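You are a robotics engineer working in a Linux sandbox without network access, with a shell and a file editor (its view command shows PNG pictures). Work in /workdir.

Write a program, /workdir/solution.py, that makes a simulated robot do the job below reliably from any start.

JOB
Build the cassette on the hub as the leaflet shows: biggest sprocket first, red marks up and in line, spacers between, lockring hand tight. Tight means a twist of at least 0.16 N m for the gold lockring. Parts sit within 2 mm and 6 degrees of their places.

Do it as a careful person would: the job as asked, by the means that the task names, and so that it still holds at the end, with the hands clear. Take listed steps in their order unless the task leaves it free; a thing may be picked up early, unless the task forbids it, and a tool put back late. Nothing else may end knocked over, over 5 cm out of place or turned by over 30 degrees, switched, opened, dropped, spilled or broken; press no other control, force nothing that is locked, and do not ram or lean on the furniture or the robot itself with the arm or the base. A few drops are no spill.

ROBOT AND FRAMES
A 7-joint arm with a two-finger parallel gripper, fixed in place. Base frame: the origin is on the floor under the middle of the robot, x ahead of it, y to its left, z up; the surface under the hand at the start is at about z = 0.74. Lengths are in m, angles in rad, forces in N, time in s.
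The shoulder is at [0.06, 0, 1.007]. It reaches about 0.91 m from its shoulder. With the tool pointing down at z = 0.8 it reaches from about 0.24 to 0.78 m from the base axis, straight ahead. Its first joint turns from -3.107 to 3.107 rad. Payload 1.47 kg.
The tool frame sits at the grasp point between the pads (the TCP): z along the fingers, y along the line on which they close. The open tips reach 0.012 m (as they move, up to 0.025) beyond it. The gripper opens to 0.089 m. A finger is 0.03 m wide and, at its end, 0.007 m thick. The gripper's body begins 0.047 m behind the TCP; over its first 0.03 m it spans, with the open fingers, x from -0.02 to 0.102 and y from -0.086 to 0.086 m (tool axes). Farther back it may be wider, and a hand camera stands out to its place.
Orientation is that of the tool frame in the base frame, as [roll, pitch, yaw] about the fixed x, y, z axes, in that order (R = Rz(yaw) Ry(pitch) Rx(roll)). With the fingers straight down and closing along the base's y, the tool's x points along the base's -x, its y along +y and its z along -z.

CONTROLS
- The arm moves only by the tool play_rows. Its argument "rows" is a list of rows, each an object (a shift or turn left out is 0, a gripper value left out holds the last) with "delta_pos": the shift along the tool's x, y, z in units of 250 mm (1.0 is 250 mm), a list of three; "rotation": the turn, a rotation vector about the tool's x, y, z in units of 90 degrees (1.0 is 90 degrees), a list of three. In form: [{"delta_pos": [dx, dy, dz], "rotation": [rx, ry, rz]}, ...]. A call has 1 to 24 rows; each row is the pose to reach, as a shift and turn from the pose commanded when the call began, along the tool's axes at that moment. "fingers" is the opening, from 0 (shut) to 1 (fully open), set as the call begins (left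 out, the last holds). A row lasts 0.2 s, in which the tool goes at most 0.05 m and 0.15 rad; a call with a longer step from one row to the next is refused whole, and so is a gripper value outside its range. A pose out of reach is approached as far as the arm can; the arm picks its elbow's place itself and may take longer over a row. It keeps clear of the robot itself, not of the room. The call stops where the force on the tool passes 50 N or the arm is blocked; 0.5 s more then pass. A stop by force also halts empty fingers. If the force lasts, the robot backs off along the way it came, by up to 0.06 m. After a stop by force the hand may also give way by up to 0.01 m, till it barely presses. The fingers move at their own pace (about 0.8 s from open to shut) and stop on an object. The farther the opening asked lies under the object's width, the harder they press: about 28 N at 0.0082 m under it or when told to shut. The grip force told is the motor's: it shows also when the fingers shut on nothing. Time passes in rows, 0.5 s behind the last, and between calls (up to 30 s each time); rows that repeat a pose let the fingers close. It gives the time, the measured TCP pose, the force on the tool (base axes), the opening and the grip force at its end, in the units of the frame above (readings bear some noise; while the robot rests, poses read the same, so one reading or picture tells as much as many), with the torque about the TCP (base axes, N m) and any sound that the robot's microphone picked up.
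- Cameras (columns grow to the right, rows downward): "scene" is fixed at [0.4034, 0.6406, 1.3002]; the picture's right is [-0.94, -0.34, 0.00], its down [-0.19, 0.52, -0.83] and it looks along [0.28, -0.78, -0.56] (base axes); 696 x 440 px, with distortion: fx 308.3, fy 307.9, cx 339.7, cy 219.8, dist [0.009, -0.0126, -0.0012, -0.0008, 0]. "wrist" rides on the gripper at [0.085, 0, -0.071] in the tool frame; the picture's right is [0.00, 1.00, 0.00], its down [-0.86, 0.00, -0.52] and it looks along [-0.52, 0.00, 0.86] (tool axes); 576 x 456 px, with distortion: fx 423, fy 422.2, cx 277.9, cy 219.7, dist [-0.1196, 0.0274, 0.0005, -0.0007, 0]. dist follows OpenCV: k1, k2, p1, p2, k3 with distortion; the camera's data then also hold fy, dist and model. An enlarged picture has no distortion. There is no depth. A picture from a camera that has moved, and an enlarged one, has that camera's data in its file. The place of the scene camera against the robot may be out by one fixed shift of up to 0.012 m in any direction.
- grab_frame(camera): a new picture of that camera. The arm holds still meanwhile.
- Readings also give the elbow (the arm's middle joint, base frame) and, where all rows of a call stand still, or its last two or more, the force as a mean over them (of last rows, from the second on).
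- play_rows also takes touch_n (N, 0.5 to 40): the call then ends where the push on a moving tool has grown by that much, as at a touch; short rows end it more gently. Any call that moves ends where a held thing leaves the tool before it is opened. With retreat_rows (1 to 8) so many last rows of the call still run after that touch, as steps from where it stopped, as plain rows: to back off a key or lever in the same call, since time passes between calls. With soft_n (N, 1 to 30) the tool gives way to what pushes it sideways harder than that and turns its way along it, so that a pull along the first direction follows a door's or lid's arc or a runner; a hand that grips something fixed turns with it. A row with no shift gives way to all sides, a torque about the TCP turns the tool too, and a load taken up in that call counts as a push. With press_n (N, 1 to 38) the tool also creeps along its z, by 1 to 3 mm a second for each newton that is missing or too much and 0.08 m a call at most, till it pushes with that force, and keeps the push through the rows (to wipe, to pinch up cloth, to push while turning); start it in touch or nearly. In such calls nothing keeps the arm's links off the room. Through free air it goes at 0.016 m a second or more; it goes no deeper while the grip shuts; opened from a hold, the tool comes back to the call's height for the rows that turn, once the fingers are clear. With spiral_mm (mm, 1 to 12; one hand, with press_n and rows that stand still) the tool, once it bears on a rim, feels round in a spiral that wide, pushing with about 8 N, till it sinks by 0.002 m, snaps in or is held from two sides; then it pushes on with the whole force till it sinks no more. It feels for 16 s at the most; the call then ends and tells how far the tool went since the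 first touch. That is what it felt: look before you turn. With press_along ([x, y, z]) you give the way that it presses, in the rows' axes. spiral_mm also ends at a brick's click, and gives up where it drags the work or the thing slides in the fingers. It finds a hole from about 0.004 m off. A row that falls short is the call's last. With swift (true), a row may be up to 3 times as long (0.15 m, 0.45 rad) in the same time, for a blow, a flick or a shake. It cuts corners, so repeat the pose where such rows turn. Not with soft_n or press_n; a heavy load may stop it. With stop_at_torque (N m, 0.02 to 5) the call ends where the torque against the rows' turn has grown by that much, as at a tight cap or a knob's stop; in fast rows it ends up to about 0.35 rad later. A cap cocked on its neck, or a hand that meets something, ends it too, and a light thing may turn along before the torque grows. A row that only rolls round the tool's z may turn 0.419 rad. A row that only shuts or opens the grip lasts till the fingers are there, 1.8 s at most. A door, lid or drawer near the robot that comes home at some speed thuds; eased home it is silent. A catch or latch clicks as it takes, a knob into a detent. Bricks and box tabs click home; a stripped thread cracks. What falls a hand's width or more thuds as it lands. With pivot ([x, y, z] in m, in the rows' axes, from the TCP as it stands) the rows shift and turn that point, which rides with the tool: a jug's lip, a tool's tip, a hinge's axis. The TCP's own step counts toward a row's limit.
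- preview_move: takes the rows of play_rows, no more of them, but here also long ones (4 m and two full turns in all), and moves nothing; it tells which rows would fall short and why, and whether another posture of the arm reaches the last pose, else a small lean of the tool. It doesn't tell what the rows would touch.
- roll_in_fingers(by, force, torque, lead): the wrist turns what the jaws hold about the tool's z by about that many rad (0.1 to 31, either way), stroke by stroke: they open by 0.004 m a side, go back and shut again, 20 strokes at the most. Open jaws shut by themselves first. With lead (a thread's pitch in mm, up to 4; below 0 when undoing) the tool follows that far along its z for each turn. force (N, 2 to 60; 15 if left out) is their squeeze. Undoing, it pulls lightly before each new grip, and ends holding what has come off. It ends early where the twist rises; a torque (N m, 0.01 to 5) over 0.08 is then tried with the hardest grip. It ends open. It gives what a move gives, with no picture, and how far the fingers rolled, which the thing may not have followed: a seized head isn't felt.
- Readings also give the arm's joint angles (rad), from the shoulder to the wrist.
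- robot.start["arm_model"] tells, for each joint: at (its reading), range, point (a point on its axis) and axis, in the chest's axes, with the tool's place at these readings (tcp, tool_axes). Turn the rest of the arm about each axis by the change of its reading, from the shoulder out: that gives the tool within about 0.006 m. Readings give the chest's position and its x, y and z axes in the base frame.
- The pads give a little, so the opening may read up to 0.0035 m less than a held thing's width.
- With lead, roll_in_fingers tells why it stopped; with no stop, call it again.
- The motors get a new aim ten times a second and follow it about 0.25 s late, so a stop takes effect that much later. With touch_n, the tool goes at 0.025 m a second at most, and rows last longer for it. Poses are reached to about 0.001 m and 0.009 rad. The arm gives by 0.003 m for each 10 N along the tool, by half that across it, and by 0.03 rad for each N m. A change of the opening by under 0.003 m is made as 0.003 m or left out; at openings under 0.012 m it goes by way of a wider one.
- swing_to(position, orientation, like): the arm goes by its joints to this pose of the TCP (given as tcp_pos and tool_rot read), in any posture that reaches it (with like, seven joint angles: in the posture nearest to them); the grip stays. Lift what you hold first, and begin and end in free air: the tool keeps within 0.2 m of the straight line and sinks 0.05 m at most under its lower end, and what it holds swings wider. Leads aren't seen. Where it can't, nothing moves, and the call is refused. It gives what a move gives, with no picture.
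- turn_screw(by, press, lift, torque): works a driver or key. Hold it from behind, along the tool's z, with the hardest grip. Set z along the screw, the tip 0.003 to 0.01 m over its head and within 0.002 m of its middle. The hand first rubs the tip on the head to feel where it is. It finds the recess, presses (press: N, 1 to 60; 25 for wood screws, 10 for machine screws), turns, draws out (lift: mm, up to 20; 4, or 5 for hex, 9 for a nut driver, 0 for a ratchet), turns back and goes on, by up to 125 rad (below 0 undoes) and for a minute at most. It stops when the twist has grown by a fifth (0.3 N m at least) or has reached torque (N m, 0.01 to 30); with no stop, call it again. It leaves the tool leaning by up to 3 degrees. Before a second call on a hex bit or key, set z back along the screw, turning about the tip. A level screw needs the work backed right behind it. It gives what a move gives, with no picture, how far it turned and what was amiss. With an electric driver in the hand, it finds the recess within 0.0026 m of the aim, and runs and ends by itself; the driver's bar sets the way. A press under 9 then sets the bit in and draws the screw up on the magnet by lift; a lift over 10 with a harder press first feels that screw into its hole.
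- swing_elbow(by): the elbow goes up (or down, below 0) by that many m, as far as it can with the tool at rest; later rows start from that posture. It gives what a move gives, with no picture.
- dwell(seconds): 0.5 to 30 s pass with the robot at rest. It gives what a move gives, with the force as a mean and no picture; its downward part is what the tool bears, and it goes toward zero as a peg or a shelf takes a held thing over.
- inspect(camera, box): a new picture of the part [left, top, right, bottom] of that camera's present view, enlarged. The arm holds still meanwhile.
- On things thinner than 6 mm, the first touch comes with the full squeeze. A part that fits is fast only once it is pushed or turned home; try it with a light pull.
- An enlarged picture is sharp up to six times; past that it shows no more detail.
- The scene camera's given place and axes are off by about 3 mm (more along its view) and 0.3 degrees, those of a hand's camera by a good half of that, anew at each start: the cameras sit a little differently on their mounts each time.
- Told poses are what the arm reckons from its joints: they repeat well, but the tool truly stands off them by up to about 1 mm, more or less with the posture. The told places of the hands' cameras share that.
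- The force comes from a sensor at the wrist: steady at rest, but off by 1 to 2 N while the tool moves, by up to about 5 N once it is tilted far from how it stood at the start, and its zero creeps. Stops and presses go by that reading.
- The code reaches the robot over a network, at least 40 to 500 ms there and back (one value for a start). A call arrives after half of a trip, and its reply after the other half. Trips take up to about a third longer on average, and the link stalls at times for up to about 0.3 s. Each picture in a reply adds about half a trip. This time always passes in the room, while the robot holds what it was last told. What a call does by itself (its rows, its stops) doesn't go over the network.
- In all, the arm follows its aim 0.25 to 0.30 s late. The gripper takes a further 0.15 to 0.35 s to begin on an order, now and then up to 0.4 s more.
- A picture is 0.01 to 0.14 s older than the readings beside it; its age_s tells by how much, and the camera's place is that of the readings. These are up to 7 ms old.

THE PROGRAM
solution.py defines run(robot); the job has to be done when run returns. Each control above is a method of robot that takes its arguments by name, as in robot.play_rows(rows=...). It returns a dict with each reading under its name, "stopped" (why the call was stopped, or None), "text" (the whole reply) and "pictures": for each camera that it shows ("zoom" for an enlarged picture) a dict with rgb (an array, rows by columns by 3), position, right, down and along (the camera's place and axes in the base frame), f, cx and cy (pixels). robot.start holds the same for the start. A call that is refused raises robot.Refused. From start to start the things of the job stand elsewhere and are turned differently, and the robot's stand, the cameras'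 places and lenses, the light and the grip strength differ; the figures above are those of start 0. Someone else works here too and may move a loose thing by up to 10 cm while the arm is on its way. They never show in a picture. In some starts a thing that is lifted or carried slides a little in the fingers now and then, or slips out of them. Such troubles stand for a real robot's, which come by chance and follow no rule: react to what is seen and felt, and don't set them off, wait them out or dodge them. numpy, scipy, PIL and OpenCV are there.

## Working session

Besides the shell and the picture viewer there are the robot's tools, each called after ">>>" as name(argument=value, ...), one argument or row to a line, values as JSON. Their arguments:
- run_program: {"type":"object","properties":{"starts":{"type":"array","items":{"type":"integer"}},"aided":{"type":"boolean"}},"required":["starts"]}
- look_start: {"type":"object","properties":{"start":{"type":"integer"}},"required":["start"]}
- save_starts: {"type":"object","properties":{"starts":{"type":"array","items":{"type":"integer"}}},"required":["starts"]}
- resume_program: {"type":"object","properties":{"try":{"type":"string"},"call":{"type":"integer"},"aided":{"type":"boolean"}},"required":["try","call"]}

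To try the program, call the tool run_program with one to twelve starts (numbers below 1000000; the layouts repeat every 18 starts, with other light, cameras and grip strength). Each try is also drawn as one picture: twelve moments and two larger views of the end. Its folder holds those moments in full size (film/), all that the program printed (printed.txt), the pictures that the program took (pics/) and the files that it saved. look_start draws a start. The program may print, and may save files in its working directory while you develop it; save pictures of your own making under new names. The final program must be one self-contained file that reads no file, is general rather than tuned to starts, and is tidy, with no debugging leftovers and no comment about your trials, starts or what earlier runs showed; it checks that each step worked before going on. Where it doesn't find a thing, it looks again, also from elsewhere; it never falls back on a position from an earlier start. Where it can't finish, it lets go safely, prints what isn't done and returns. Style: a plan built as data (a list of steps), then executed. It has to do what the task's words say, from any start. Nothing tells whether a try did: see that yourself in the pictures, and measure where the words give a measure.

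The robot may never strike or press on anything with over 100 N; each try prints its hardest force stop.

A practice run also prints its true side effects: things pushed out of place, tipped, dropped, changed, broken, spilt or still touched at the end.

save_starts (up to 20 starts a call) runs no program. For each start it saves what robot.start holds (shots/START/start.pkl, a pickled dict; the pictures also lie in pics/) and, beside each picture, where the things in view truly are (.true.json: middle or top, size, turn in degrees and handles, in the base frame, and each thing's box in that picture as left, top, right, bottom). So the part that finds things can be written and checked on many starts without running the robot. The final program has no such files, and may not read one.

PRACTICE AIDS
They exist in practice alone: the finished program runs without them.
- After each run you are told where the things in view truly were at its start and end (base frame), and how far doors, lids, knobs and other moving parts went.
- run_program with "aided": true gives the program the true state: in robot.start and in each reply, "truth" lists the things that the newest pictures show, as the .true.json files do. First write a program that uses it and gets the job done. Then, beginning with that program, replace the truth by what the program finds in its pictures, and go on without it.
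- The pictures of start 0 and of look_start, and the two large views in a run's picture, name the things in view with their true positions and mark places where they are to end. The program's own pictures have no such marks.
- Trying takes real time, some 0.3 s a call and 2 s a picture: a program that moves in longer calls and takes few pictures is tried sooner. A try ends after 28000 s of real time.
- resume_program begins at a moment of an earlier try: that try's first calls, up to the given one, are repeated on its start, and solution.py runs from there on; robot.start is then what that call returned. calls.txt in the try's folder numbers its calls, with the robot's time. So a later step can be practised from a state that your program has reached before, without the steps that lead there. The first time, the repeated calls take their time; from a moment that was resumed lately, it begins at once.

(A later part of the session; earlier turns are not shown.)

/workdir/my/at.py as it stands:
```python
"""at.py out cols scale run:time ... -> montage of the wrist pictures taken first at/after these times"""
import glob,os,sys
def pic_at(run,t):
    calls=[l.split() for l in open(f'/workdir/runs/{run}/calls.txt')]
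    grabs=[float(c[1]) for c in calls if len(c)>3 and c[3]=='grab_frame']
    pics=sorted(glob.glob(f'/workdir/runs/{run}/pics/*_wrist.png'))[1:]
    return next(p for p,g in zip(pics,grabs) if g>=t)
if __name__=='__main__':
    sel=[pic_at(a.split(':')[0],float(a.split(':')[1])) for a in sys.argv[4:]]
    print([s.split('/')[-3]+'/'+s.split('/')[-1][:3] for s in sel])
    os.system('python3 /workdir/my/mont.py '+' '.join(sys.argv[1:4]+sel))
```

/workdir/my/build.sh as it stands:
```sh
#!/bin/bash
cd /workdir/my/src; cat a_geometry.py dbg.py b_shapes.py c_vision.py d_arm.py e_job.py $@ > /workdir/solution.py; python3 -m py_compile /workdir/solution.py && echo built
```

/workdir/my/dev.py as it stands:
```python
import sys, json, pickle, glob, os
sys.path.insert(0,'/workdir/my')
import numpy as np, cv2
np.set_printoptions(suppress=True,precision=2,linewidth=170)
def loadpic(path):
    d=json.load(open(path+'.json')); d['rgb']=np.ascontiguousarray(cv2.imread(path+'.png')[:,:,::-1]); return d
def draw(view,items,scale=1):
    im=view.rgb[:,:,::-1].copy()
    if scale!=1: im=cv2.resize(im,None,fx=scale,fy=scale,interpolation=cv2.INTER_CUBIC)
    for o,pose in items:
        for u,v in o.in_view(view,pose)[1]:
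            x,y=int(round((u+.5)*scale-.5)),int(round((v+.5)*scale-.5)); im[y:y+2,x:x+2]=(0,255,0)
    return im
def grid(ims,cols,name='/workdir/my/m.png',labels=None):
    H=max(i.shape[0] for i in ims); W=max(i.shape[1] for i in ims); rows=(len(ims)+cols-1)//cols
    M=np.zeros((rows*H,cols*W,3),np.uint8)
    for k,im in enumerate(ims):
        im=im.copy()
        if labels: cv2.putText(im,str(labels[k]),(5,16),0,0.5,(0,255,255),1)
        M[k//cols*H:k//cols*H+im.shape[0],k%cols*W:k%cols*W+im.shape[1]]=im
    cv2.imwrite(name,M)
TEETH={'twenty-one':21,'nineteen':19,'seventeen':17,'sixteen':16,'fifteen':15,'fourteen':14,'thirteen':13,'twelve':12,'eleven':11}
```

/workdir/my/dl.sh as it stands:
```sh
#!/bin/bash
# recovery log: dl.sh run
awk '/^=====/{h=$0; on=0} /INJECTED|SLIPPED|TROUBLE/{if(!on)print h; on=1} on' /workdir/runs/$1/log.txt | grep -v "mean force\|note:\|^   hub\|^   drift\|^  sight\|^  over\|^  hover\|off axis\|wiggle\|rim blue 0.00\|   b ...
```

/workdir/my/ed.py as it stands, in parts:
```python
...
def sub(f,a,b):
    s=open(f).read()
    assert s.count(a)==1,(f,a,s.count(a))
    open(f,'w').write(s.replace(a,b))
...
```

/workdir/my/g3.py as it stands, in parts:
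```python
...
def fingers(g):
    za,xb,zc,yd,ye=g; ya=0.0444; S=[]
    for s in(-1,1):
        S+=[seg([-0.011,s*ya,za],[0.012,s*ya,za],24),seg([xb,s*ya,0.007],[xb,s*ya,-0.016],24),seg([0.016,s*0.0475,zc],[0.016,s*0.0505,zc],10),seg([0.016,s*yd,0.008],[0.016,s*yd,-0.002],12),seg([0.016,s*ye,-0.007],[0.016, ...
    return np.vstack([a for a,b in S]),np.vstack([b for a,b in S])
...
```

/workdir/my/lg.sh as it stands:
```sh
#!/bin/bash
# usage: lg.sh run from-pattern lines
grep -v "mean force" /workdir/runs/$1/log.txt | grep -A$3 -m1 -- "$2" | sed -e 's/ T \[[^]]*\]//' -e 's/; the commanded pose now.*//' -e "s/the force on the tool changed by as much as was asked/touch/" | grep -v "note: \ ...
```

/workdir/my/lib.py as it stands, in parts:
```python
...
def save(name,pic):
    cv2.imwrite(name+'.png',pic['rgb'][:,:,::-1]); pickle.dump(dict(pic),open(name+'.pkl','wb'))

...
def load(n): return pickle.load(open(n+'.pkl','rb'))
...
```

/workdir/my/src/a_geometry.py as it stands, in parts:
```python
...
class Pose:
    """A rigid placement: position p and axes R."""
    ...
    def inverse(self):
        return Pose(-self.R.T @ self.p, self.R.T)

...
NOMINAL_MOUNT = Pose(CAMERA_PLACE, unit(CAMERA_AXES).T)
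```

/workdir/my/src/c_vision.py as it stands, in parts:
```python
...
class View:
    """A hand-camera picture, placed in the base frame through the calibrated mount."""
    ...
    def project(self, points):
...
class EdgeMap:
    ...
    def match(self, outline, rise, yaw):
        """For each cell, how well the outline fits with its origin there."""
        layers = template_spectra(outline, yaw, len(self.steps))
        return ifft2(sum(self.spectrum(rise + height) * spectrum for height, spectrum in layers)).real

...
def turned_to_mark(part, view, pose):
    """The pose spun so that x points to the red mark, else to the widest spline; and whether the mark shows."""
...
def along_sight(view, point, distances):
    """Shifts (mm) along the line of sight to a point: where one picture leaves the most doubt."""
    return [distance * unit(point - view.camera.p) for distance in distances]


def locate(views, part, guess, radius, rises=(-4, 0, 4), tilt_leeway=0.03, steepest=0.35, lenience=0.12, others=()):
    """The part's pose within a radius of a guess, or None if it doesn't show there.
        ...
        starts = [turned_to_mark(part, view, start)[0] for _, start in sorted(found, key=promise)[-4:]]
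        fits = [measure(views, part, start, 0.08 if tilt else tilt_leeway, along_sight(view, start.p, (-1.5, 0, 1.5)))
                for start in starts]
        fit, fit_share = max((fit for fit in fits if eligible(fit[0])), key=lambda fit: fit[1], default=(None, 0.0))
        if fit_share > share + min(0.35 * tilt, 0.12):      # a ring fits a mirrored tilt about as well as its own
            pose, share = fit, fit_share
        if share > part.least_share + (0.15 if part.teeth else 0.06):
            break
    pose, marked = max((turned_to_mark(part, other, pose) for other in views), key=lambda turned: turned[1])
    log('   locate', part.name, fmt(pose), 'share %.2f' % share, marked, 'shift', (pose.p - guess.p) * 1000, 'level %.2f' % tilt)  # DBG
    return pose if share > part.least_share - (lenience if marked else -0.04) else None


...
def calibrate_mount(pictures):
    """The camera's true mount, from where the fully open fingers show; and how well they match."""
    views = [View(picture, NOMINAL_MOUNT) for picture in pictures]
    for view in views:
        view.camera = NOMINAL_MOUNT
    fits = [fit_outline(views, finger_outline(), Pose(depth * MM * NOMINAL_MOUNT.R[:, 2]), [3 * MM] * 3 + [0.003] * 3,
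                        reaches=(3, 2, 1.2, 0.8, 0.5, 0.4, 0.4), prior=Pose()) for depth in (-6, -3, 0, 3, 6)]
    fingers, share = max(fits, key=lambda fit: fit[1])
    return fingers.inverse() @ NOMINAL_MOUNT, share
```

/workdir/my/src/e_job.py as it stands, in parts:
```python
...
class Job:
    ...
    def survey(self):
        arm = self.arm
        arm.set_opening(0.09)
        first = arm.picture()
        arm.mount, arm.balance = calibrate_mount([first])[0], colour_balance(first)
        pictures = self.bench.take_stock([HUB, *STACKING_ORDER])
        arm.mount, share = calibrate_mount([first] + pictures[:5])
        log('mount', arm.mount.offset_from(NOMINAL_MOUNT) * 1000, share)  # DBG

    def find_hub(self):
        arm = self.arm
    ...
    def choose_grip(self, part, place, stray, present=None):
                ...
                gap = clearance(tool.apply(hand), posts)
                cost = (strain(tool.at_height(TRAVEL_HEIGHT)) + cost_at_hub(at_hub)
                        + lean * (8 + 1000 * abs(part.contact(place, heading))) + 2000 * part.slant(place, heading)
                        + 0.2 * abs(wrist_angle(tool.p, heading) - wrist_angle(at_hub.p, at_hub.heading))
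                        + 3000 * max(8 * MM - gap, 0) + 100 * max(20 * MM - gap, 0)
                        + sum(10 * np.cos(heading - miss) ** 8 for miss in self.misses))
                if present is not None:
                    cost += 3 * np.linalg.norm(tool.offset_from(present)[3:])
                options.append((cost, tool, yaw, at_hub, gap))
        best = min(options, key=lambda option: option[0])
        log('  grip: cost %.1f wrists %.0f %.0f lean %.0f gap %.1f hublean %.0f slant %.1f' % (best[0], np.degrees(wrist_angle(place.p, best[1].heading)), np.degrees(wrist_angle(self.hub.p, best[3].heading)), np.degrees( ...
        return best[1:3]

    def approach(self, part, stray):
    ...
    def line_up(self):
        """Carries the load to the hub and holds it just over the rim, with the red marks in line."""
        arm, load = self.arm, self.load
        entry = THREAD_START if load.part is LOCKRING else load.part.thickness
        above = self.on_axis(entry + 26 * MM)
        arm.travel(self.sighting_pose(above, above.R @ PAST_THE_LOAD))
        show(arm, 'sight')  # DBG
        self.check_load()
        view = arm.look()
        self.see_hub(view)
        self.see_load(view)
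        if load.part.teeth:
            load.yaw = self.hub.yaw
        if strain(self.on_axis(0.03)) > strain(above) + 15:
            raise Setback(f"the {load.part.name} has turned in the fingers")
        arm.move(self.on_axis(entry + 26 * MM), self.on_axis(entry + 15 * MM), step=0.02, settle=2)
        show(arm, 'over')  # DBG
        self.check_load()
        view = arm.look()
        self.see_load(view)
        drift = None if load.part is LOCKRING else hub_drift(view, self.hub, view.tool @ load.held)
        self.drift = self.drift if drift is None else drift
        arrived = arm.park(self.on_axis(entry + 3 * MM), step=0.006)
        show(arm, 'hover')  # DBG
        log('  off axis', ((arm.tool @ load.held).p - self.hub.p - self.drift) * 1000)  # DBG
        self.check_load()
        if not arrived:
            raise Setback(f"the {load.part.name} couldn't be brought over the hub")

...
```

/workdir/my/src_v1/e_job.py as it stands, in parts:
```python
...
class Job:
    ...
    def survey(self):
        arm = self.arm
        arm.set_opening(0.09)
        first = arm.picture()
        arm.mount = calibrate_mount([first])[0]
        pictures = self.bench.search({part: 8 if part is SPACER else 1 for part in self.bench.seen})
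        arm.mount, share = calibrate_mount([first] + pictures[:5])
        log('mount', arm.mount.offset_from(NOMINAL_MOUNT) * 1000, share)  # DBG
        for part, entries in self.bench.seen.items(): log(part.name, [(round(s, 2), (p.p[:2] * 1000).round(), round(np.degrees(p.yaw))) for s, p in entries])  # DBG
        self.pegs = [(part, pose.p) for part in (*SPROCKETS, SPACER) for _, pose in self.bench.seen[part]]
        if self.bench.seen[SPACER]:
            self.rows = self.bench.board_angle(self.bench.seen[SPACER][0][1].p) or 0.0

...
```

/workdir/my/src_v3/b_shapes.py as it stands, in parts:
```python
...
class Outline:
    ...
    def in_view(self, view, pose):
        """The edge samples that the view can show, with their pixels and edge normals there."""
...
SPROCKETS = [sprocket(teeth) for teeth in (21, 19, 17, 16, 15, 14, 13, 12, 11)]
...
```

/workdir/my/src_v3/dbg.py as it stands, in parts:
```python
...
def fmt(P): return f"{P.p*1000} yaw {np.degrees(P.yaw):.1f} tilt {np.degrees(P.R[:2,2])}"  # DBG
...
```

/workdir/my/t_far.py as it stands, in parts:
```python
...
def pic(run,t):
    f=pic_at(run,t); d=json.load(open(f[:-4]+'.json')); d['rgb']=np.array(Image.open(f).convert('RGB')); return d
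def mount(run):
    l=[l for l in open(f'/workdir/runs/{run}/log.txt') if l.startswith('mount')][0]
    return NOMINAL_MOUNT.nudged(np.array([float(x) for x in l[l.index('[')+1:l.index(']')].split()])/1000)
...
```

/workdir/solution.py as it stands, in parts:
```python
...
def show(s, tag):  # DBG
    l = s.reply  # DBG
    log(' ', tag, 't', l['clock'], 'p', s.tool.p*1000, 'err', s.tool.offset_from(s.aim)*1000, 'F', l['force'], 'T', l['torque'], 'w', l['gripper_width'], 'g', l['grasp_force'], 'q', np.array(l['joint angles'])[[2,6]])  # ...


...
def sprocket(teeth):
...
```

>>> run_program(
  starts=[0,3,8],
)

```text
start 0: the program ran to its end; ended at 2097 s after 689 calls; force stops 0; side effects: none; picture: runs/047_start0/film.png
truly, at the start (base frame, m): twenty-one tooth sprocket middle [0.326, 0.022, 0.777], turned -108.0 degrees; blue spacer middle [0.298, -0.326, 0.771], turned -85.0 degrees; nineteen tooth sprocket middle [0.32, -0.092, 0.777], turned -105.0 degrees; blue spacer middle [0.304, -0.389, 0.771], turned -85.0 degrees; seventeen tooth sprocket middle [0.316, -0.194, 0.777], turned -69.0 degrees; blue spacer middle [0.31, -0.453, 0.771], turned -85.0 degrees; sixteen tooth sprocket middle [0.438, 0.022, 0.777], turned -120.0 degrees; blue spacer middle [0.362, -0.32, 0.771], turned -85.0 degrees; fifteen tooth sprocket middle [0.426, -0.078, 0.777], turned -84.0 degrees; blue spacer middle [0.368, -0.383, 0.771], turned -85.0 degrees; fourteen tooth sprocket middle [0.418, -0.18, 0.777], turned -75.0 degrees; blue spacer middle [0.374, -0.447, 0.771], turned -85.0 degrees; thirteen tooth sprocket middle [0.532, 0.012, 0.777], turned -113.0 degrees; blue spacer middle [0.426, -0.314, 0.771], turned -85.0 degrees; twelve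 tooth sprocket middle [0.522, -0.084, 0.777], turned -122.0 degrees; blue spacer middle [0.432, -0.377, 0.771], turned -85.0 degrees
truly, at the end (base frame, m): twenty-one tooth sprocket middle [0.552, -0.34, 0.825], turned -90.0 degrees; nineteen tooth sprocket middle [0.552, -0.34, 0.829], turned -88.0 degrees; seventeen tooth sprocket middle [0.552, -0.34, 0.833], turned -90.0 degrees; sixteen tooth sprocket middle [0.552, -0.34, 0.837], turned -90.0 degrees; fifteen tooth sprocket middle [0.552, -0.34, 0.842], turned -90.0 degrees; fourteen tooth sprocket middle [0.552, -0.34, 0.846], turned -90.0 degrees; thirteen tooth sprocket middle [0.552, -0.34, 0.85], turned -90.0 degrees; eleven tooth sprocket middle [0.548, -0.337, 0.859], turned 130.0 degrees; gold lockring middle [0.438, -0.441, 0.756], turned -85.0 degrees; orange filler cap middle [0.537, 0.09, 0.746], turned -90.0 degrees; clear cleaner lid middle [0.617, 0.135, 0.758], turned -87.0 degrees; leaflet middle [0.77, -0.189, 0.873], turned -98.0 degrees; round magnet middle [0.532, 0.145, 0.751], turned -90.0 degrees; sprocket board middle [0.422, -0.084, 0.76], turned -91.0 degrees; yellow sponge middle [0.537, 0.2, 0.767], turned -76.0 degrees; back orange clip middle [0.612, 0.316, 0.776], turned to 80.0 degrees (shut 0.0, open 80.0)
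truly, parts that move: back orange clip turns from 0 (shut) to 80 (open) degrees: 80 at the start, 80 to 80 on the way, 80 at the end
Trying to put on the 21-tooth sprocket: the 21-tooth sprocket lay face down
Trying to put on the 21-tooth sprocket: the 21-tooth sprocket lay face down
Trying to put on the 21-tooth sprocket: the 21-tooth sprocket wasn't found
Trying to put on the 21-tooth sprocket: the 21-tooth sprocket has to be gripped afresh
Trying to put on the 15-tooth sprocket: the 15-tooth sprocket lay face down
Trying to put on the 15-tooth sprocket: the 15-tooth sprocket lay face down
Trying to put on the 11-tooth sprocket: the 11-tooth sprocket lay face down
Trying to put on the 11-tooth sprocket: the 11-tooth sprocket wasn't found
Trying to put on the 11-tooth sprocket: the 11-tooth sprocket wasn't found
Trying to put on the 11-tooth sprocket: the 11-tooth sprocket wasn't found
Not done: put on the 11-tooth sprocket; put on the lockring; screw the lockring tight; take the hand away

start 3: the program ran to its end; ended at 727 s after 144 calls; force stops 0; side effects: none; picture: runs/047_start3/film.png
truly, at the start (base frame, m): twenty-one tooth sprocket middle [0.366, 0.298, 0.777], turned -61.0 degrees; blue spacer middle [0.595, 0.083, 0.771], turned -44.0 degrees; nineteen tooth sprocket middle [0.444, 0.215, 0.777], turned -59.0 degrees; blue spacer middle [0.642, 0.039, 0.771], turned -44.0 degrees; seventeen tooth sprocket middle [0.515, 0.142, 0.777], turned -23.0 degrees; blue spacer middle [0.688, -0.006, 0.771], turned -44.0 degrees; sixteen tooth sprocket middle [0.444, 0.379, 0.777], turned -73.0 degrees; blue spacer middle [0.64, 0.129, 0.771], turned -44.0 degrees; fifteen tooth sprocket middle [0.508, 0.302, 0.777], turned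 -38.0 degrees; blue spacer middle [0.686, 0.085, 0.771], turned -44.0 degrees; fourteen tooth sprocket middle [0.576, 0.226, 0.777], turned -29.0 degrees; blue spacer middle [0.732, 0.041, 0.771], turned -44.0 degrees; thirteen tooth sprocket middle [0.515, 0.44, 0.777], turned -66.0 degrees; blue spacer middle [0.684, 0.175, 0.771], turned -44.0 degrees; twelve tooth sprocket middle [0.578, 0.367, 0.777], turned -76.0 degrees; blue spacer middle [0.73, 0.131, 0.771], turned -44.0 degrees
truly, at the end (base frame, m): twenty-one tooth sprocket middle [0.766, 0.222, 0.857], turned -3.0 degrees; blue spacer middle [0.595, 0.083, 0.771], turned -44.0 degrees; nineteen tooth sprocket middle [0.444, 0.215, 0.777], turned -59.0 degrees; blue spacer middle [0.642, 0.039, 0.771], turned -44.0 degrees; seventeen tooth sprocket middle [0.515, 0.142, 0.777], turned -23.0 degrees; blue spacer middle [0.688, -0.006, 0.771], turned -44.0 degrees; sixteen tooth sprocket middle [0.444, 0.379, 0.777], turned -73.0 degrees; fifteen tooth sprocket middle [0.508, 0.302, 0.777], turned -38.0 degrees; fourteen tooth sprocket middle [0.576, 0.226, 0.777], turned -29.0 degrees; thirteen tooth sprocket middle [0.515, 0.44, 0.777], turned -66.0 degrees; blue spacer middle [0.684, 0.175, 0.771], turned -44.0 degrees; twelve tooth sprocket middle [0.578, 0.367, 0.777], turned -76.0 degrees; eleven tooth sprocket middle [0.639, 0.295, 0.777], turned -60.0 degrees; gold lockring middle [0.77, 0.101, 0.756], turned -126.0 degrees; sprocket board middle [0.509, 0.294, 0.76], turned -45.0 degrees; orange filler cap middle [0.457, 0.514, 0.746], turned -45.0 degrees
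Trying to put on the 21-tooth sprocket: the 21-tooth sprocket lay face down
Trying to put on the 21-tooth sprocket: the 21-tooth sprocket wasn't found
Trying to put on the 21-tooth sprocket: the 21-tooth sprocket wasn't found
Trying to put on the 21-tooth sprocket: the 21-tooth sprocket wasn't found
Not done: put on the 21-tooth sprocket; put on spacer 1; put on the 19-tooth sprocket; put on spacer 2; put on the 17-tooth sprocket; put on spacer 3; put on the 16-tooth sprocket; put on spacer 4; put on the 15-tooth sprocket; put on spacer 5; put on the 14-tooth sprocket; put on spacer 6; put on the 13-tooth sprocket; put on spacer 7; put on the 12-tooth sprocket; put on spacer 8; put on the 11-tooth sprocket; put on the lockring; screw the lockring tight; take the hand away

start 8: the program ran to its end; ended at 1635 s after 831 calls; force stops 0; side effects: none; picture: runs/047_start8/film.png
truly, at the start (base frame, m): twenty-one tooth sprocket middle [0.308, 0.054, 0.777], turned -105.0 degrees; blue spacer middle [0.321, -0.272, 0.771], turned -88.0 degrees; nineteen tooth sprocket middle [0.308, -0.06, 0.777], turned -102.0 degrees; blue spacer middle [0.323, -0.336, 0.771], turned -88.0 degrees; seventeen tooth sprocket middle [0.309, -0.162, 0.777], turned -66.0 degrees; blue spacer middle [0.325, -0.4, 0.771], turned -88.0 degrees; sixteen tooth sprocket middle [0.42, 0.059, 0.777], turned -117.0 degrees; blue spacer middle [0.385, -0.27, 0.771], turned -88.0 degrees; fifteen tooth sprocket middle [0.413, -0.041, 0.777], turned -81.0 degrees; blue spacer middle [0.387, -0.334, 0.771], turned -88.0 degrees; fourteen tooth sprocket middle [0.41, -0.143, 0.777], turned -72.0 degrees; blue spacer middle [0.389, -0.397, 0.771], turned -88.0 degrees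; thirteen tooth sprocket middle [0.514, 0.054, 0.777], turned -110.0 degrees; blue spacer middle [0.449, -0.267, 0.771], turned -88.0 degrees; twelve tooth sprocket middle [0.509, -0.042, 0.777], turned -119.0 degrees; blue spacer middle [0.451, -0.331, 0.771], turned -88.0 degrees
truly, at the end (base frame, m): twenty-one tooth sprocket middle [0.552, -0.29, 0.825], turned -89.0 degrees; nineteen tooth sprocket middle [0.552, -0.29, 0.829], turned -90.0 degrees; blue spacer middle [0.552, -0.291, 0.852], turned -30.0 degrees; seventeen tooth sprocket middle [0.552, -0.29, 0.833], turned -89.0 degrees; blue spacer middle [0.552, -0.291, 0.856], turned -29.0 degrees; sixteen tooth sprocket middle [0.552, -0.29, 0.837], turned -91.0 degrees; fifteen tooth sprocket middle [0.552, -0.29, 0.842], turned -91.0 degrees; fourteen tooth sprocket middle [0.552, -0.29, 0.846], turned -91.0 degrees; thirteen tooth sprocket middle [0.552, -0.29, 0.85], turned -90.0 degrees; twelve tooth sprocket middle [0.552, -0.291, 0.854], turned -90.0 degrees; eleven tooth sprocket middle [0.552, -0.29, 0.858], turned -90.0 degrees; gold lockring middle [0.552, -0.29, 0.862], turned 17.0 degrees; spacer board middle [0.387, -0.333, 0.757], turned -88.0 degrees; leaflet middle [0.79, -0.201, 0.873], turned -107.0 degrees; white parts box lid flap middle [0.432, -0.457, 0.741], turned to 0.0 degrees (shut 90.0, open 0.0); sprocket board middle [0.409, -0.047, 0.76], turned -88.0 degrees
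truly, parts that move: white parts box lid flap turns from 90 (shut) to 0 (open) degrees: 0 at the start, 0 to 0 on the way, 0 at the end
Trying to find the hub: the hub wasn't found
Trying to put on the 21-tooth sprocket: the 21-tooth sprocket lay face down
Trying to put on the 21-tooth sprocket: the 21-tooth sprocket has to be gripped afresh
Trying to put on the 21-tooth sprocket: the 21-tooth sprocket lay face down
Trying to put on the 21-tooth sprocket: the 21-tooth sprocket isn't seated on the hub
Trying to put on the 21-tooth sprocket: something else comes up with the 21-tooth sprocket
Trying to put on the 15-tooth sprocket: the 15-tooth sprocket lay face down
Trying to put on the 15-tooth sprocket: the 15-tooth sprocket lay face down
Trying to put on the 11-tooth sprocket: the 11-tooth sprocket lay face down
Trying to put on the 11-tooth sprocket: the 11-tooth sprocket lay face down
The cassette is built and its lockring is tight.
```

```bash
cd /workdir/my; grep -c "leant\|hardest" ../runs/047*/log.txt; ./lg.sh 047_start8 "stock hub" 1 200; ./lg.sh 047_start8 "find the hub" 14 170 | grep -v survey; for r in 047_start3 047_start0; do echo $r; ./dl.sh $r 150 | grep -A2 "lay face down\|wasn't found" | grep -v "^--" | head -34; done
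```

```text
../runs/047_start0/log.txt:0
../runs/047_start3/log.txt:0
../runs/047_start8/log.txt:0
  stock hub [(0.44, array([ 345., -368.]), -12)]
  stock 21-tooth sprocket [(0.76, array([307.,  53.]), 165)]
===== find the hub
hub candidates []
TROUBLE the hub wasn't found
047_start3
TROUBLE the 21T lay face down
 looking at [772. 220.18 860.23] 102.4
 locate 21T [766.23 221.87 858.16] yaw -146.7 tilt [-37.53 7.61] share 0.59 False level 0.85
TROUBLE the 21T wasn't found
 looking at [772. 220.18 860.23] 312.9
 locate 21T [766.51 221.38 856.93] yaw 83.3 tilt [-37.08 7.59] share 0.51 False level 0.85
TROUBLE the 21T wasn't found
 looking at [772. 220.18 860.23] 521.4
 locate 21T [766.35 221.92 855.69] yaw 83.3 tilt [-36.65 7.68] share 0.42 False level 0.85
TROUBLE the 21T wasn't found
047_start0
TROUBLE the 21T lay face down
 looking at [ 554. -337.51 857.11] 142.9
 locate 21T [ 557.09 -336.61 856.44] yaw -131.7 tilt [18.31 5.11] share 0.86 False level 0.17
TROUBLE the 21T lay face down
 looking at [ 553.35 -337.02 858.18] 241.3
 locate 21T [ 559.38 -333.99 854.34] yaw -123.3 tilt [29.29 13.73] share 0.50 True level 0.85
TROUBLE the 21T wasn't found
 looking at [ 553.35 -337.02 858.18] 460.3
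 locate 21T [ 558.12 -335.16 853.94] yaw -123.2 tilt [29.6 14.69] share 0.58 True level 0.85
TROUBLE the 15T lay face down
 looking at [ 554.19 -337.2 857.17] 946.3
 locate 15T [ 551.24 -341.57 852.49] yaw -120.3 tilt [-19.07 -21.65] share 0.74 False level 0.85
TROUBLE the 15T lay face down
 looking at [ 553.83 -337.6 856.8 ] 1059.2
 locate 15T [ 549.99 -341.78 852.62] yaw -129.1 tilt [-21.44 -20.29] share 0.72 True level 0.85
TROUBLE the 11T lay face down
 looking at [ 554.03 -337.98 857.43] 1449.5
 locate 11T [ 550.05 -333.91 858.43] yaw -139.4 tilt [-0.22 0.6 ] share 0.59 False level 0.85
TROUBLE the 11T wasn't found
 looking at [ 554.03 -337.98 857.43] 1669.3
 locate 11T [ 550.22 -334.15 858.41] yaw -139.4 tilt [-0.37 0.54] share 0.58 False level 0.85
TROUBLE the 11T wasn't found
 looking at [ 554.03 -337.98 857.43] 1888.0
 locate 11T [ 549.89 -334.11 858.44] yaw -139.1 tilt [-0.2 0.08] share 0.56 False level 0.85
TROUBLE the 11T wasn't found
```

```bash
cd /workdir/my; cat ld.py; cat t_far.py | head -30
```

```text
from dev import *
os.chdir('/tmp')
for f in ('a_geometry','dbg','b_shapes','c_vision','d_arm','e_job'):
    exec(open(f'/workdir/my/src/{f}.py').read())
os.chdir('/workdir')
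def log(*a): print(*a)
def truth(s):
    T={}
    for f in glob.glob(f'/workdir/shots/{s}/pics/*.true.json'):
        for t in json.load(open(f))['things']: T[(t['name'],tuple(t['centre']))]=t
    return list(T.values())
exec(open('/workdir/my/ld.py').read())
import time, sys
sys.path.insert(0,'/workdir/my')
from at import pic_at
from PIL import Image
def pic(run,t):
    f=pic_at(run,t); d=json.load(open(f[:-4]+'.json')); d['rgb']=np.array(Image.open(f).convert('RGB')); return d
def mount(run):
    l=[l for l in open(f'/workdir/runs/{run}/log.txt') if l.startswith('mount')][0]
    return NOMINAL_MOUNT.nudged(np.array([float(x) for x in l[l.index('[')+1:l.index(']')].split()])/1000)
if __name__=='__main__':
    run='038_start107'
    views=[View(pic(run,t),mount(run)) for t in (518,520)]
    import cProfile,pstats
    pr=cProfile.Profile(); pr.enable()
    for c,rises,steep in (([.654,.314,.748],range(-40,57,6),0.9),([.54,.33,.748],range(-40,57,8),0.9),([.54,.33,.748],range(-12,31,6),0.1)):
        t=time.process_time(); print(locate(views,SPROCKETS[6],Pose(c),0.07,rises,steepest=steep,lenience=0.08), time.process_time()-t)
    pr.disable(); pstats.Stats(pr).sort_stats('tottime').print_stats(6)
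```

```bash
cd /workdir/my; cat > t_pol.py <<'E'
__name__='x'
exec(open('/workdir/my/t_far.py').read())
cases=[('047_start3',102.4,0,[.772,.22018,.86023]),('047_start3',312.9,0,[.772,.22018,.86023]),('047_start3',521.4,0,[.772,.22018,.86023]),
('047_start0',241.3,0,[.55335,-.337,.85818]),('047_start0',1449.5,8,[.554,-.338,.8574]),('047_start0',1669.3,8,[.554,-.338,.8574])]
ims=[]
for run,t,k,h in cases:
    calls=[l.split() for l in open(f'/workdir/runs/{run}/calls.txt')]
    g=[float(c[1]) for c in calls if len(c)>3 and c[3]=='grab_frame' and float(c[1])<t+0.6][-2:]
    views=[View(pic(run,x),mount(run)) for x in g]
    part=SPROCKETS[k]
    saved=[]
    def log(*a): print(*a)
    _m=measure
    def measure(v,p,gs,*a,**kw):
        r=_m(v,p,gs,*a,**kw); saved.append(r); return r
    locate(views,part,Pose(h),0.03,range(-24,17,4),steepest=0.9,lenience=0.08)
    measure=_m
    pose,share=max(saved,key=lambda r:r[1])
    for it in range(2):
        pose=max((turned_to_mark(part,o,pose) for o in views),key=lambda x:x[1])[0]
        pose,share=measure(views,part,pose,0.08,along_sight(views[0],pose.p,(-3,-1.5,0,1.5,3)))
        print('  polish',fmt(pose),round(share,2))
    for v in views:
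        p1,s1=measure([v],part,pose,0.08,along_sight(v,pose.p,(-3,-1.5,0,1.5,3))); print('   single',fmt(p1),round(s1,2))
        c=v.project(pose.p).astype(int); im=cv2.resize(v.rgb,None,fx=1.5,fy=1.5)
        for q in part.outline.in_view(v,pose)[1]: im[int(q[1]*1.5+.25),int(q[0]*1.5+.25)]=(0,255,0)
        c=(c*1.5).astype(int); ims.append(np.pad(im,((200,200),(200,200),(0,0)))[c[1]+40:c[1]+360,c[0]+40:c[0]+360])
Image.fromarray(np.vstack([np.hstack(ims[i:i+4]) for i in (0,4,8)])).save('/workdir/my/m.png')
E
python3 t_pol.py | sed 's/  */ /g' | cut -c1-150
```

```text
 locate 21-tooth sprocket [766.22 221.89 858.11] yaw -146.7 tilt [-37.52 7.63] share 0.59 False shift [-5.78 1.71 -2.12] level 0.85
 polish [765.74 221.94 858.11] yaw -146.0 tilt [-38.51 7.76] 0.72
 polish [765.74 221.94 858.1 ] yaw -146.0 tilt [-38.53 7.75] 0.73
 single [765.82 221.94 857.97] yaw -146.0 tilt [-38.51 7.72] 0.84
 single [765.46 222.08 857.83] yaw -145.9 tilt [-38.54 7.68] 0.79
 locate 21-tooth sprocket [766.5 221.38 856.91] yaw 83.3 tilt [-37.08 7.59] share 0.50 False shift [-5.5 1.2 -3.32] level 0.85
 polish [765.88 221.55 856.82] yaw 83.4 tilt [-38.32 7.77] 0.76
 polish [765.88 221.51 856.94] yaw 83.3 tilt [-38.37 7.74] 0.77
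 single [765.92 221.21 857.93] yaw 83.3 tilt [-38.54 7.77] 0.84
 single [765.94 221.94 858.23] yaw 83.3 tilt [-38.58 7.76] 0.84
 locate 21-tooth sprocket [766.27 221.94 855.67] yaw 83.3 tilt [-36.55 7.64] share 0.43 False shift [-5.73 1.76 -4.56] level 0.85
 polish [765.73 222.14 855.46] yaw 83.3 tilt [-38.01 7.65] 0.65
 polish [765.73 222.13 855.45] yaw 83.3 tilt [-38.01 7.63] 0.65
 single [765.94 221.42 857.97] yaw 83.3 tilt [-38.52 7.74] 0.84
 single [765.62 222.81 858.07] yaw 83.4 tilt [-38.59 7.73] 0.84
 locate 21-tooth sprocket [ 559.37 -333.99 854.38] yaw -123.3 tilt [29.26 13.76] share 0.50 True shift [ 6.02 3.01 -3.8 ] level 0.85
 polish [ 558.82 -334.28 853.97] yaw -122.7 tilt [29.97 14.98] 0.56
 polish [ 558.81 -334.27 854.03] yaw -122.7 tilt [29.99 14.97] 0.56
 single [ 559.77 -333.59 854.03] yaw -122.7 tilt [29.79 14.74] 0.83
 single [ 558.73 -334.34 854.05] yaw -122.8 tilt [29.92 14.76] 0.79
 locate 11-tooth sprocket [ 550.04 -333.91 858.5 ] yaw -139.4 tilt [-0.09 0.63] share 0.59 False shift [-3.96 4.09 1.1 ] level 0.85
 polish [ 550.1 -333.88 858.06] yaw -139.6 tilt [-1. 1.99] 0.59
 polish [ 550.09 -333.87 858.03] yaw -139.7 tilt [-1.22 2.63] 0.58
 single [ 550.1 -333.86 857.94] yaw -139.6 tilt [-1.65 2.65] 0.89
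 single [ 550.53 -332.71 857.42] yaw -139.4 tilt [-3.65 3.1 ] 0.92
 locate 11-tooth sprocket [ 550.29 -334.16 858.09] yaw -139.3 tilt [-0.42 0.31] share 0.58 False shift [-3.71 3.84 0.69] level 0.85
 polish [ 550.26 -334.14 858.11] yaw -139.4 tilt [-1.04 1. ] 0.59
 polish [ 550.24 -334.13 858.11] yaw -139.5 tilt [-1.47 1.42] 0.6
 single [ 550.35 -334.13 857.49] yaw -139.5 tilt [-2.71 1.59] 0.88
 single [ 550.6 -332.69 857.41] yaw -139.4 tilt [-3.6 2.94] 0.92
```

View /workdir/my/m.png

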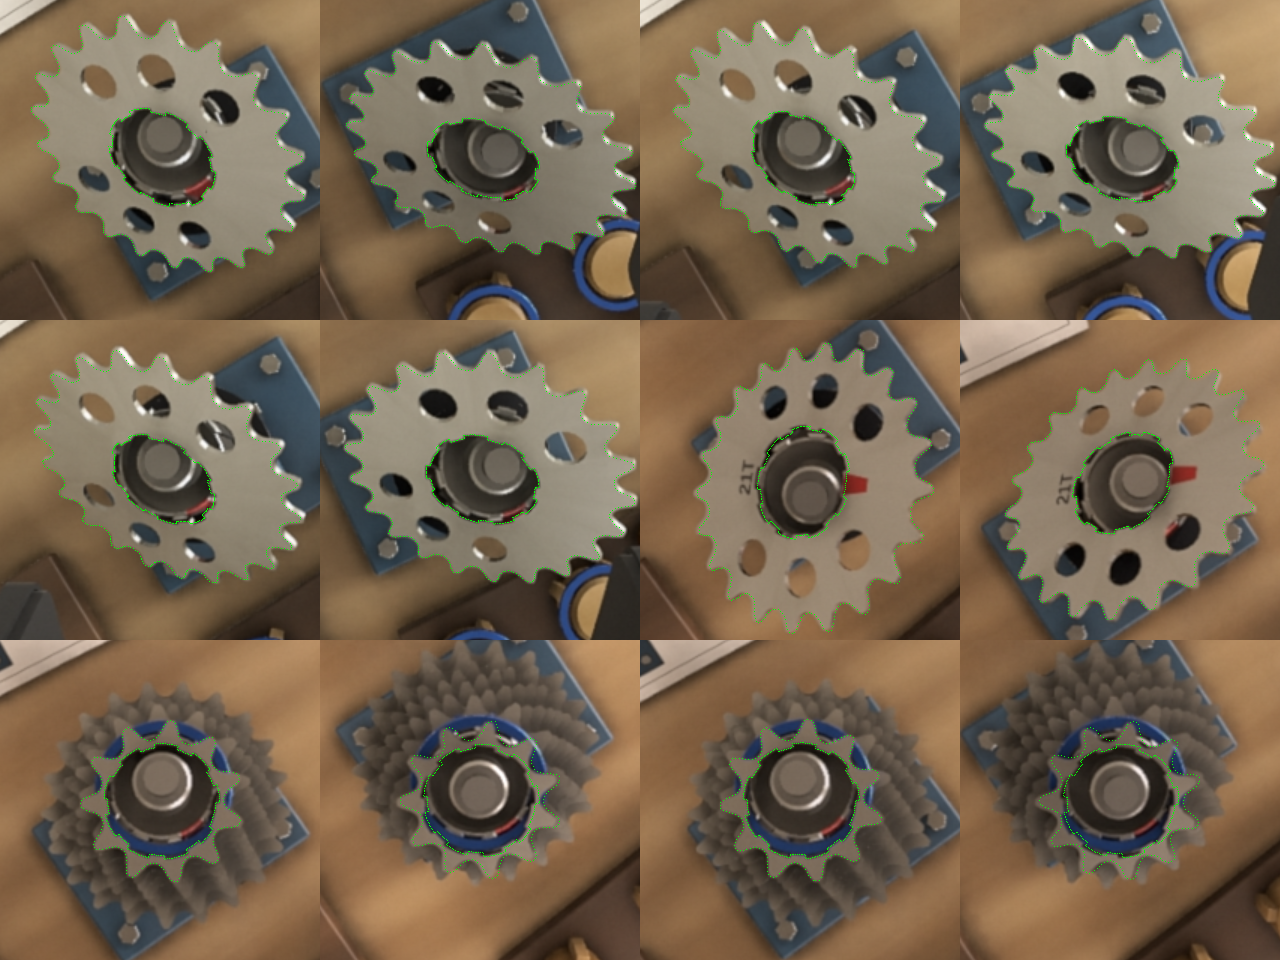

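```bash
cd /workdir/my; python3 - <<'E'
from ed import *
sub('c_vision.py', '''            break
    pose, marked = max(''', '''            break
    if part.teeth and len(views) > 1 and 0.3 < share < 0.66:      # two views can disagree by a millimetre
        alone = measure([view], part, pose, 0.08, along_sight(view, pose.p, (-3, -1.5, 0, 1.5, 3)))
        pose, share = alone if alone[1] > 0.72 else (pose, share)
    pose, marked = max(''')
# tidy-ups
sub('c_vision.py', '''    """The camera's true mount, from where the fully open fingers show; and how well they match."""''', '''    """The camera's true mount, from where the fully open fingers show."""''')
sub('c_vision.py', '''    fingers, share = max(fits, key=lambda fit: fit[1])
    return fingers.inverse() @ NOMINAL_MOUNT, share
''', '''    fingers, _ = max(fits, key=lambda fit: fit[1])
    return fingers.inverse() @ NOMINAL_MOUNT
''')
sub('e_job.py', "calibrate_mount([first])[0], ", "calibrate_mount([first]), ")
sub('e_job.py', "arm.mount, share = calibrate_mount(", "arm.mount = calibrate_mount(")
sub('e_job.py', "* 1000, share)  # DBG\n\n    def find_hub", "* 1000)  # DBG\n\n    def find_hub")
sub('e_job.py', '''                options.append((cost, tool, yaw, at_hub, gap))
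        best = min(options, key=lambda option: option[0])
''', '''                options.append((cost, tool, yaw))
                options[-1] += (at_hub, gap)  # DBG
        best = min(options, key=lambda option: option[0]); options = [best[:3]]  # DBG
''')
sub('e_job.py', '''        return best[1:3]
''', '''        _, tool, yaw = min(options, key=lambda option: option[0])
        return tool, yaw
''')
E
cat > final.sh <<'E'
#!/bin/bash
cd /workdir/my/src; cat a_geometry.py b_shapes.py c_vision.py d_arm.py e_job.py | grep -v "# DBG" | python3 -c "
import sys,re
print(re.sub(r'\n{4,}', '\n\n\n', sys.stdin.read()).rstrip())" > /workdir/solution.py; python3 -m py_compile /workdir/solution.py && echo built final $(wc -l < /workdir/solution.py)
E
chmod +x final.sh; ./final.sh; python3 -m pyflakes /workdir/solution.py 2>&1 | head; awk 'length>120{print FILENAME": "FNR": "length}' /workdir/solution.py; grep -n "log(\|show(\|fmt(\|\.reply\|self.turned" /workdir/solution.py; python3 t_pol.py | grep locate | sed 's/  */ /g' | cut -c1-150
```

```text
built final 1444
python3.13: No module named pyflakes
/workdir/solution.py: 290: 121
/workdir/solution.py: 890: 124
/workdir/solution.py: 1025: 124
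/workdir/solution.py: 1159: 121
/workdir/solution.py: 1234: 122
/workdir/solution.py: 1268: 123
 locate 21-tooth sprocket [765.82 221.93 858. ] yaw -146.0 tilt [-38.52 7.7 ] share 0.83 False shift [-6.18 1.75 -2.23] level 0.85
 locate 21-tooth sprocket [765.92 221.22 857.91] yaw 83.3 tilt [-38.54 7.76] share 0.84 False shift [-6.08 1.04 -2.32] level 0.85
 locate 21-tooth sprocket [765.94 221.42 857.97] yaw 83.3 tilt [-38.51 7.75] share 0.82 False shift [-6.06 1.24 -2.26] level 0.85
 locate 21-tooth sprocket [ 559.77 -333.62 854.11] yaw -122.7 tilt [29.78 14.72] share 0.83 True shift [ 6.42 3.38 -4.07] level 0.85
 locate 11-tooth sprocket [ 550.09 -333.85 858.12] yaw -139.5 tilt [-1.05 1.79] share 0.88 False shift [-3.91 4.15 0.72] level 0.85
 locate 11-tooth sprocket [ 550.36 -334.14 857.54] yaw -139.4 tilt [-2.11 1. ] share 0.89 False shift [-3.64 3.86 0.14] level 0.85
```

```bash
cd /workdir; grep -c "locate .*sprocket.*share \(0.[6-9]\|1\).* False" runs/0[23]*/log.txt | grep -v ":0"; echo ---; cat runs/0[23]*/log.txt | grep -c "locate .*sprocket.*share \(0.[6-9]\|1\).* True"; python3 - <<'E'
import pickle,glob,json,collections,numpy as np
Z=collections.defaultdict(set); C=set()
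for d in glob.glob('shots/*'):
    s=pickle.load(open(d+'/start.pkl','rb'))
    C.add(tuple(np.round(s['chest position'],3)))
    for f in glob.glob(d+'/pics/*.true.json'):
        for t in json.load(open(f))['things']:
            if any(k in t['name'] for k in ('tooth','spacer','lockring','hub')): Z[t['name'].split()[-1]].add(round(t['centre'][2],3))
print(len(glob.glob('shots/*')),C,dict(Z))
E
for n in 290 890 1025 1159 1234 1268; do sed -n ${n}p solution.py; done
```

```text
runs/029_start10/log.txt:2
runs/037_start16/log.txt:26
runs/038_start107/log.txt:5
---
864
43 {(np.float64(-0.0), np.float64(0.0), np.float64(1.007))} {'sprocket': {0.777}, 'spacer': {0.771}}
        spot = place.apply(np.array([*(turn_z(heading - place.yaw)[:2, 0] * leaning * self.contact(place, heading)), 0]))
        stations, others = sorted([hub.p, *self.pegs], key=lambda spot: level_distance(spot, last_place)), self.places(part)
            headings = self.bench.rows + np.arange(4) * np.pi / 2       # only so do the jaws miss the ribs that it rests on
        poses = [self.on_axis(height, middle + sway * np.array([np.cos(phase), np.sin(phase)]), turn * np.sin(2 * phase))
                      key=lambda h: min(level_distance(place.p + 0.15 * turn_z(h)[:, 0], peg) for peg in self.bench.pegs))
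        fell_on_hub = self.load is None and self.lost_at is not None and level_distance(self.arm.aim.p, self.hub.p) < 0.025
```

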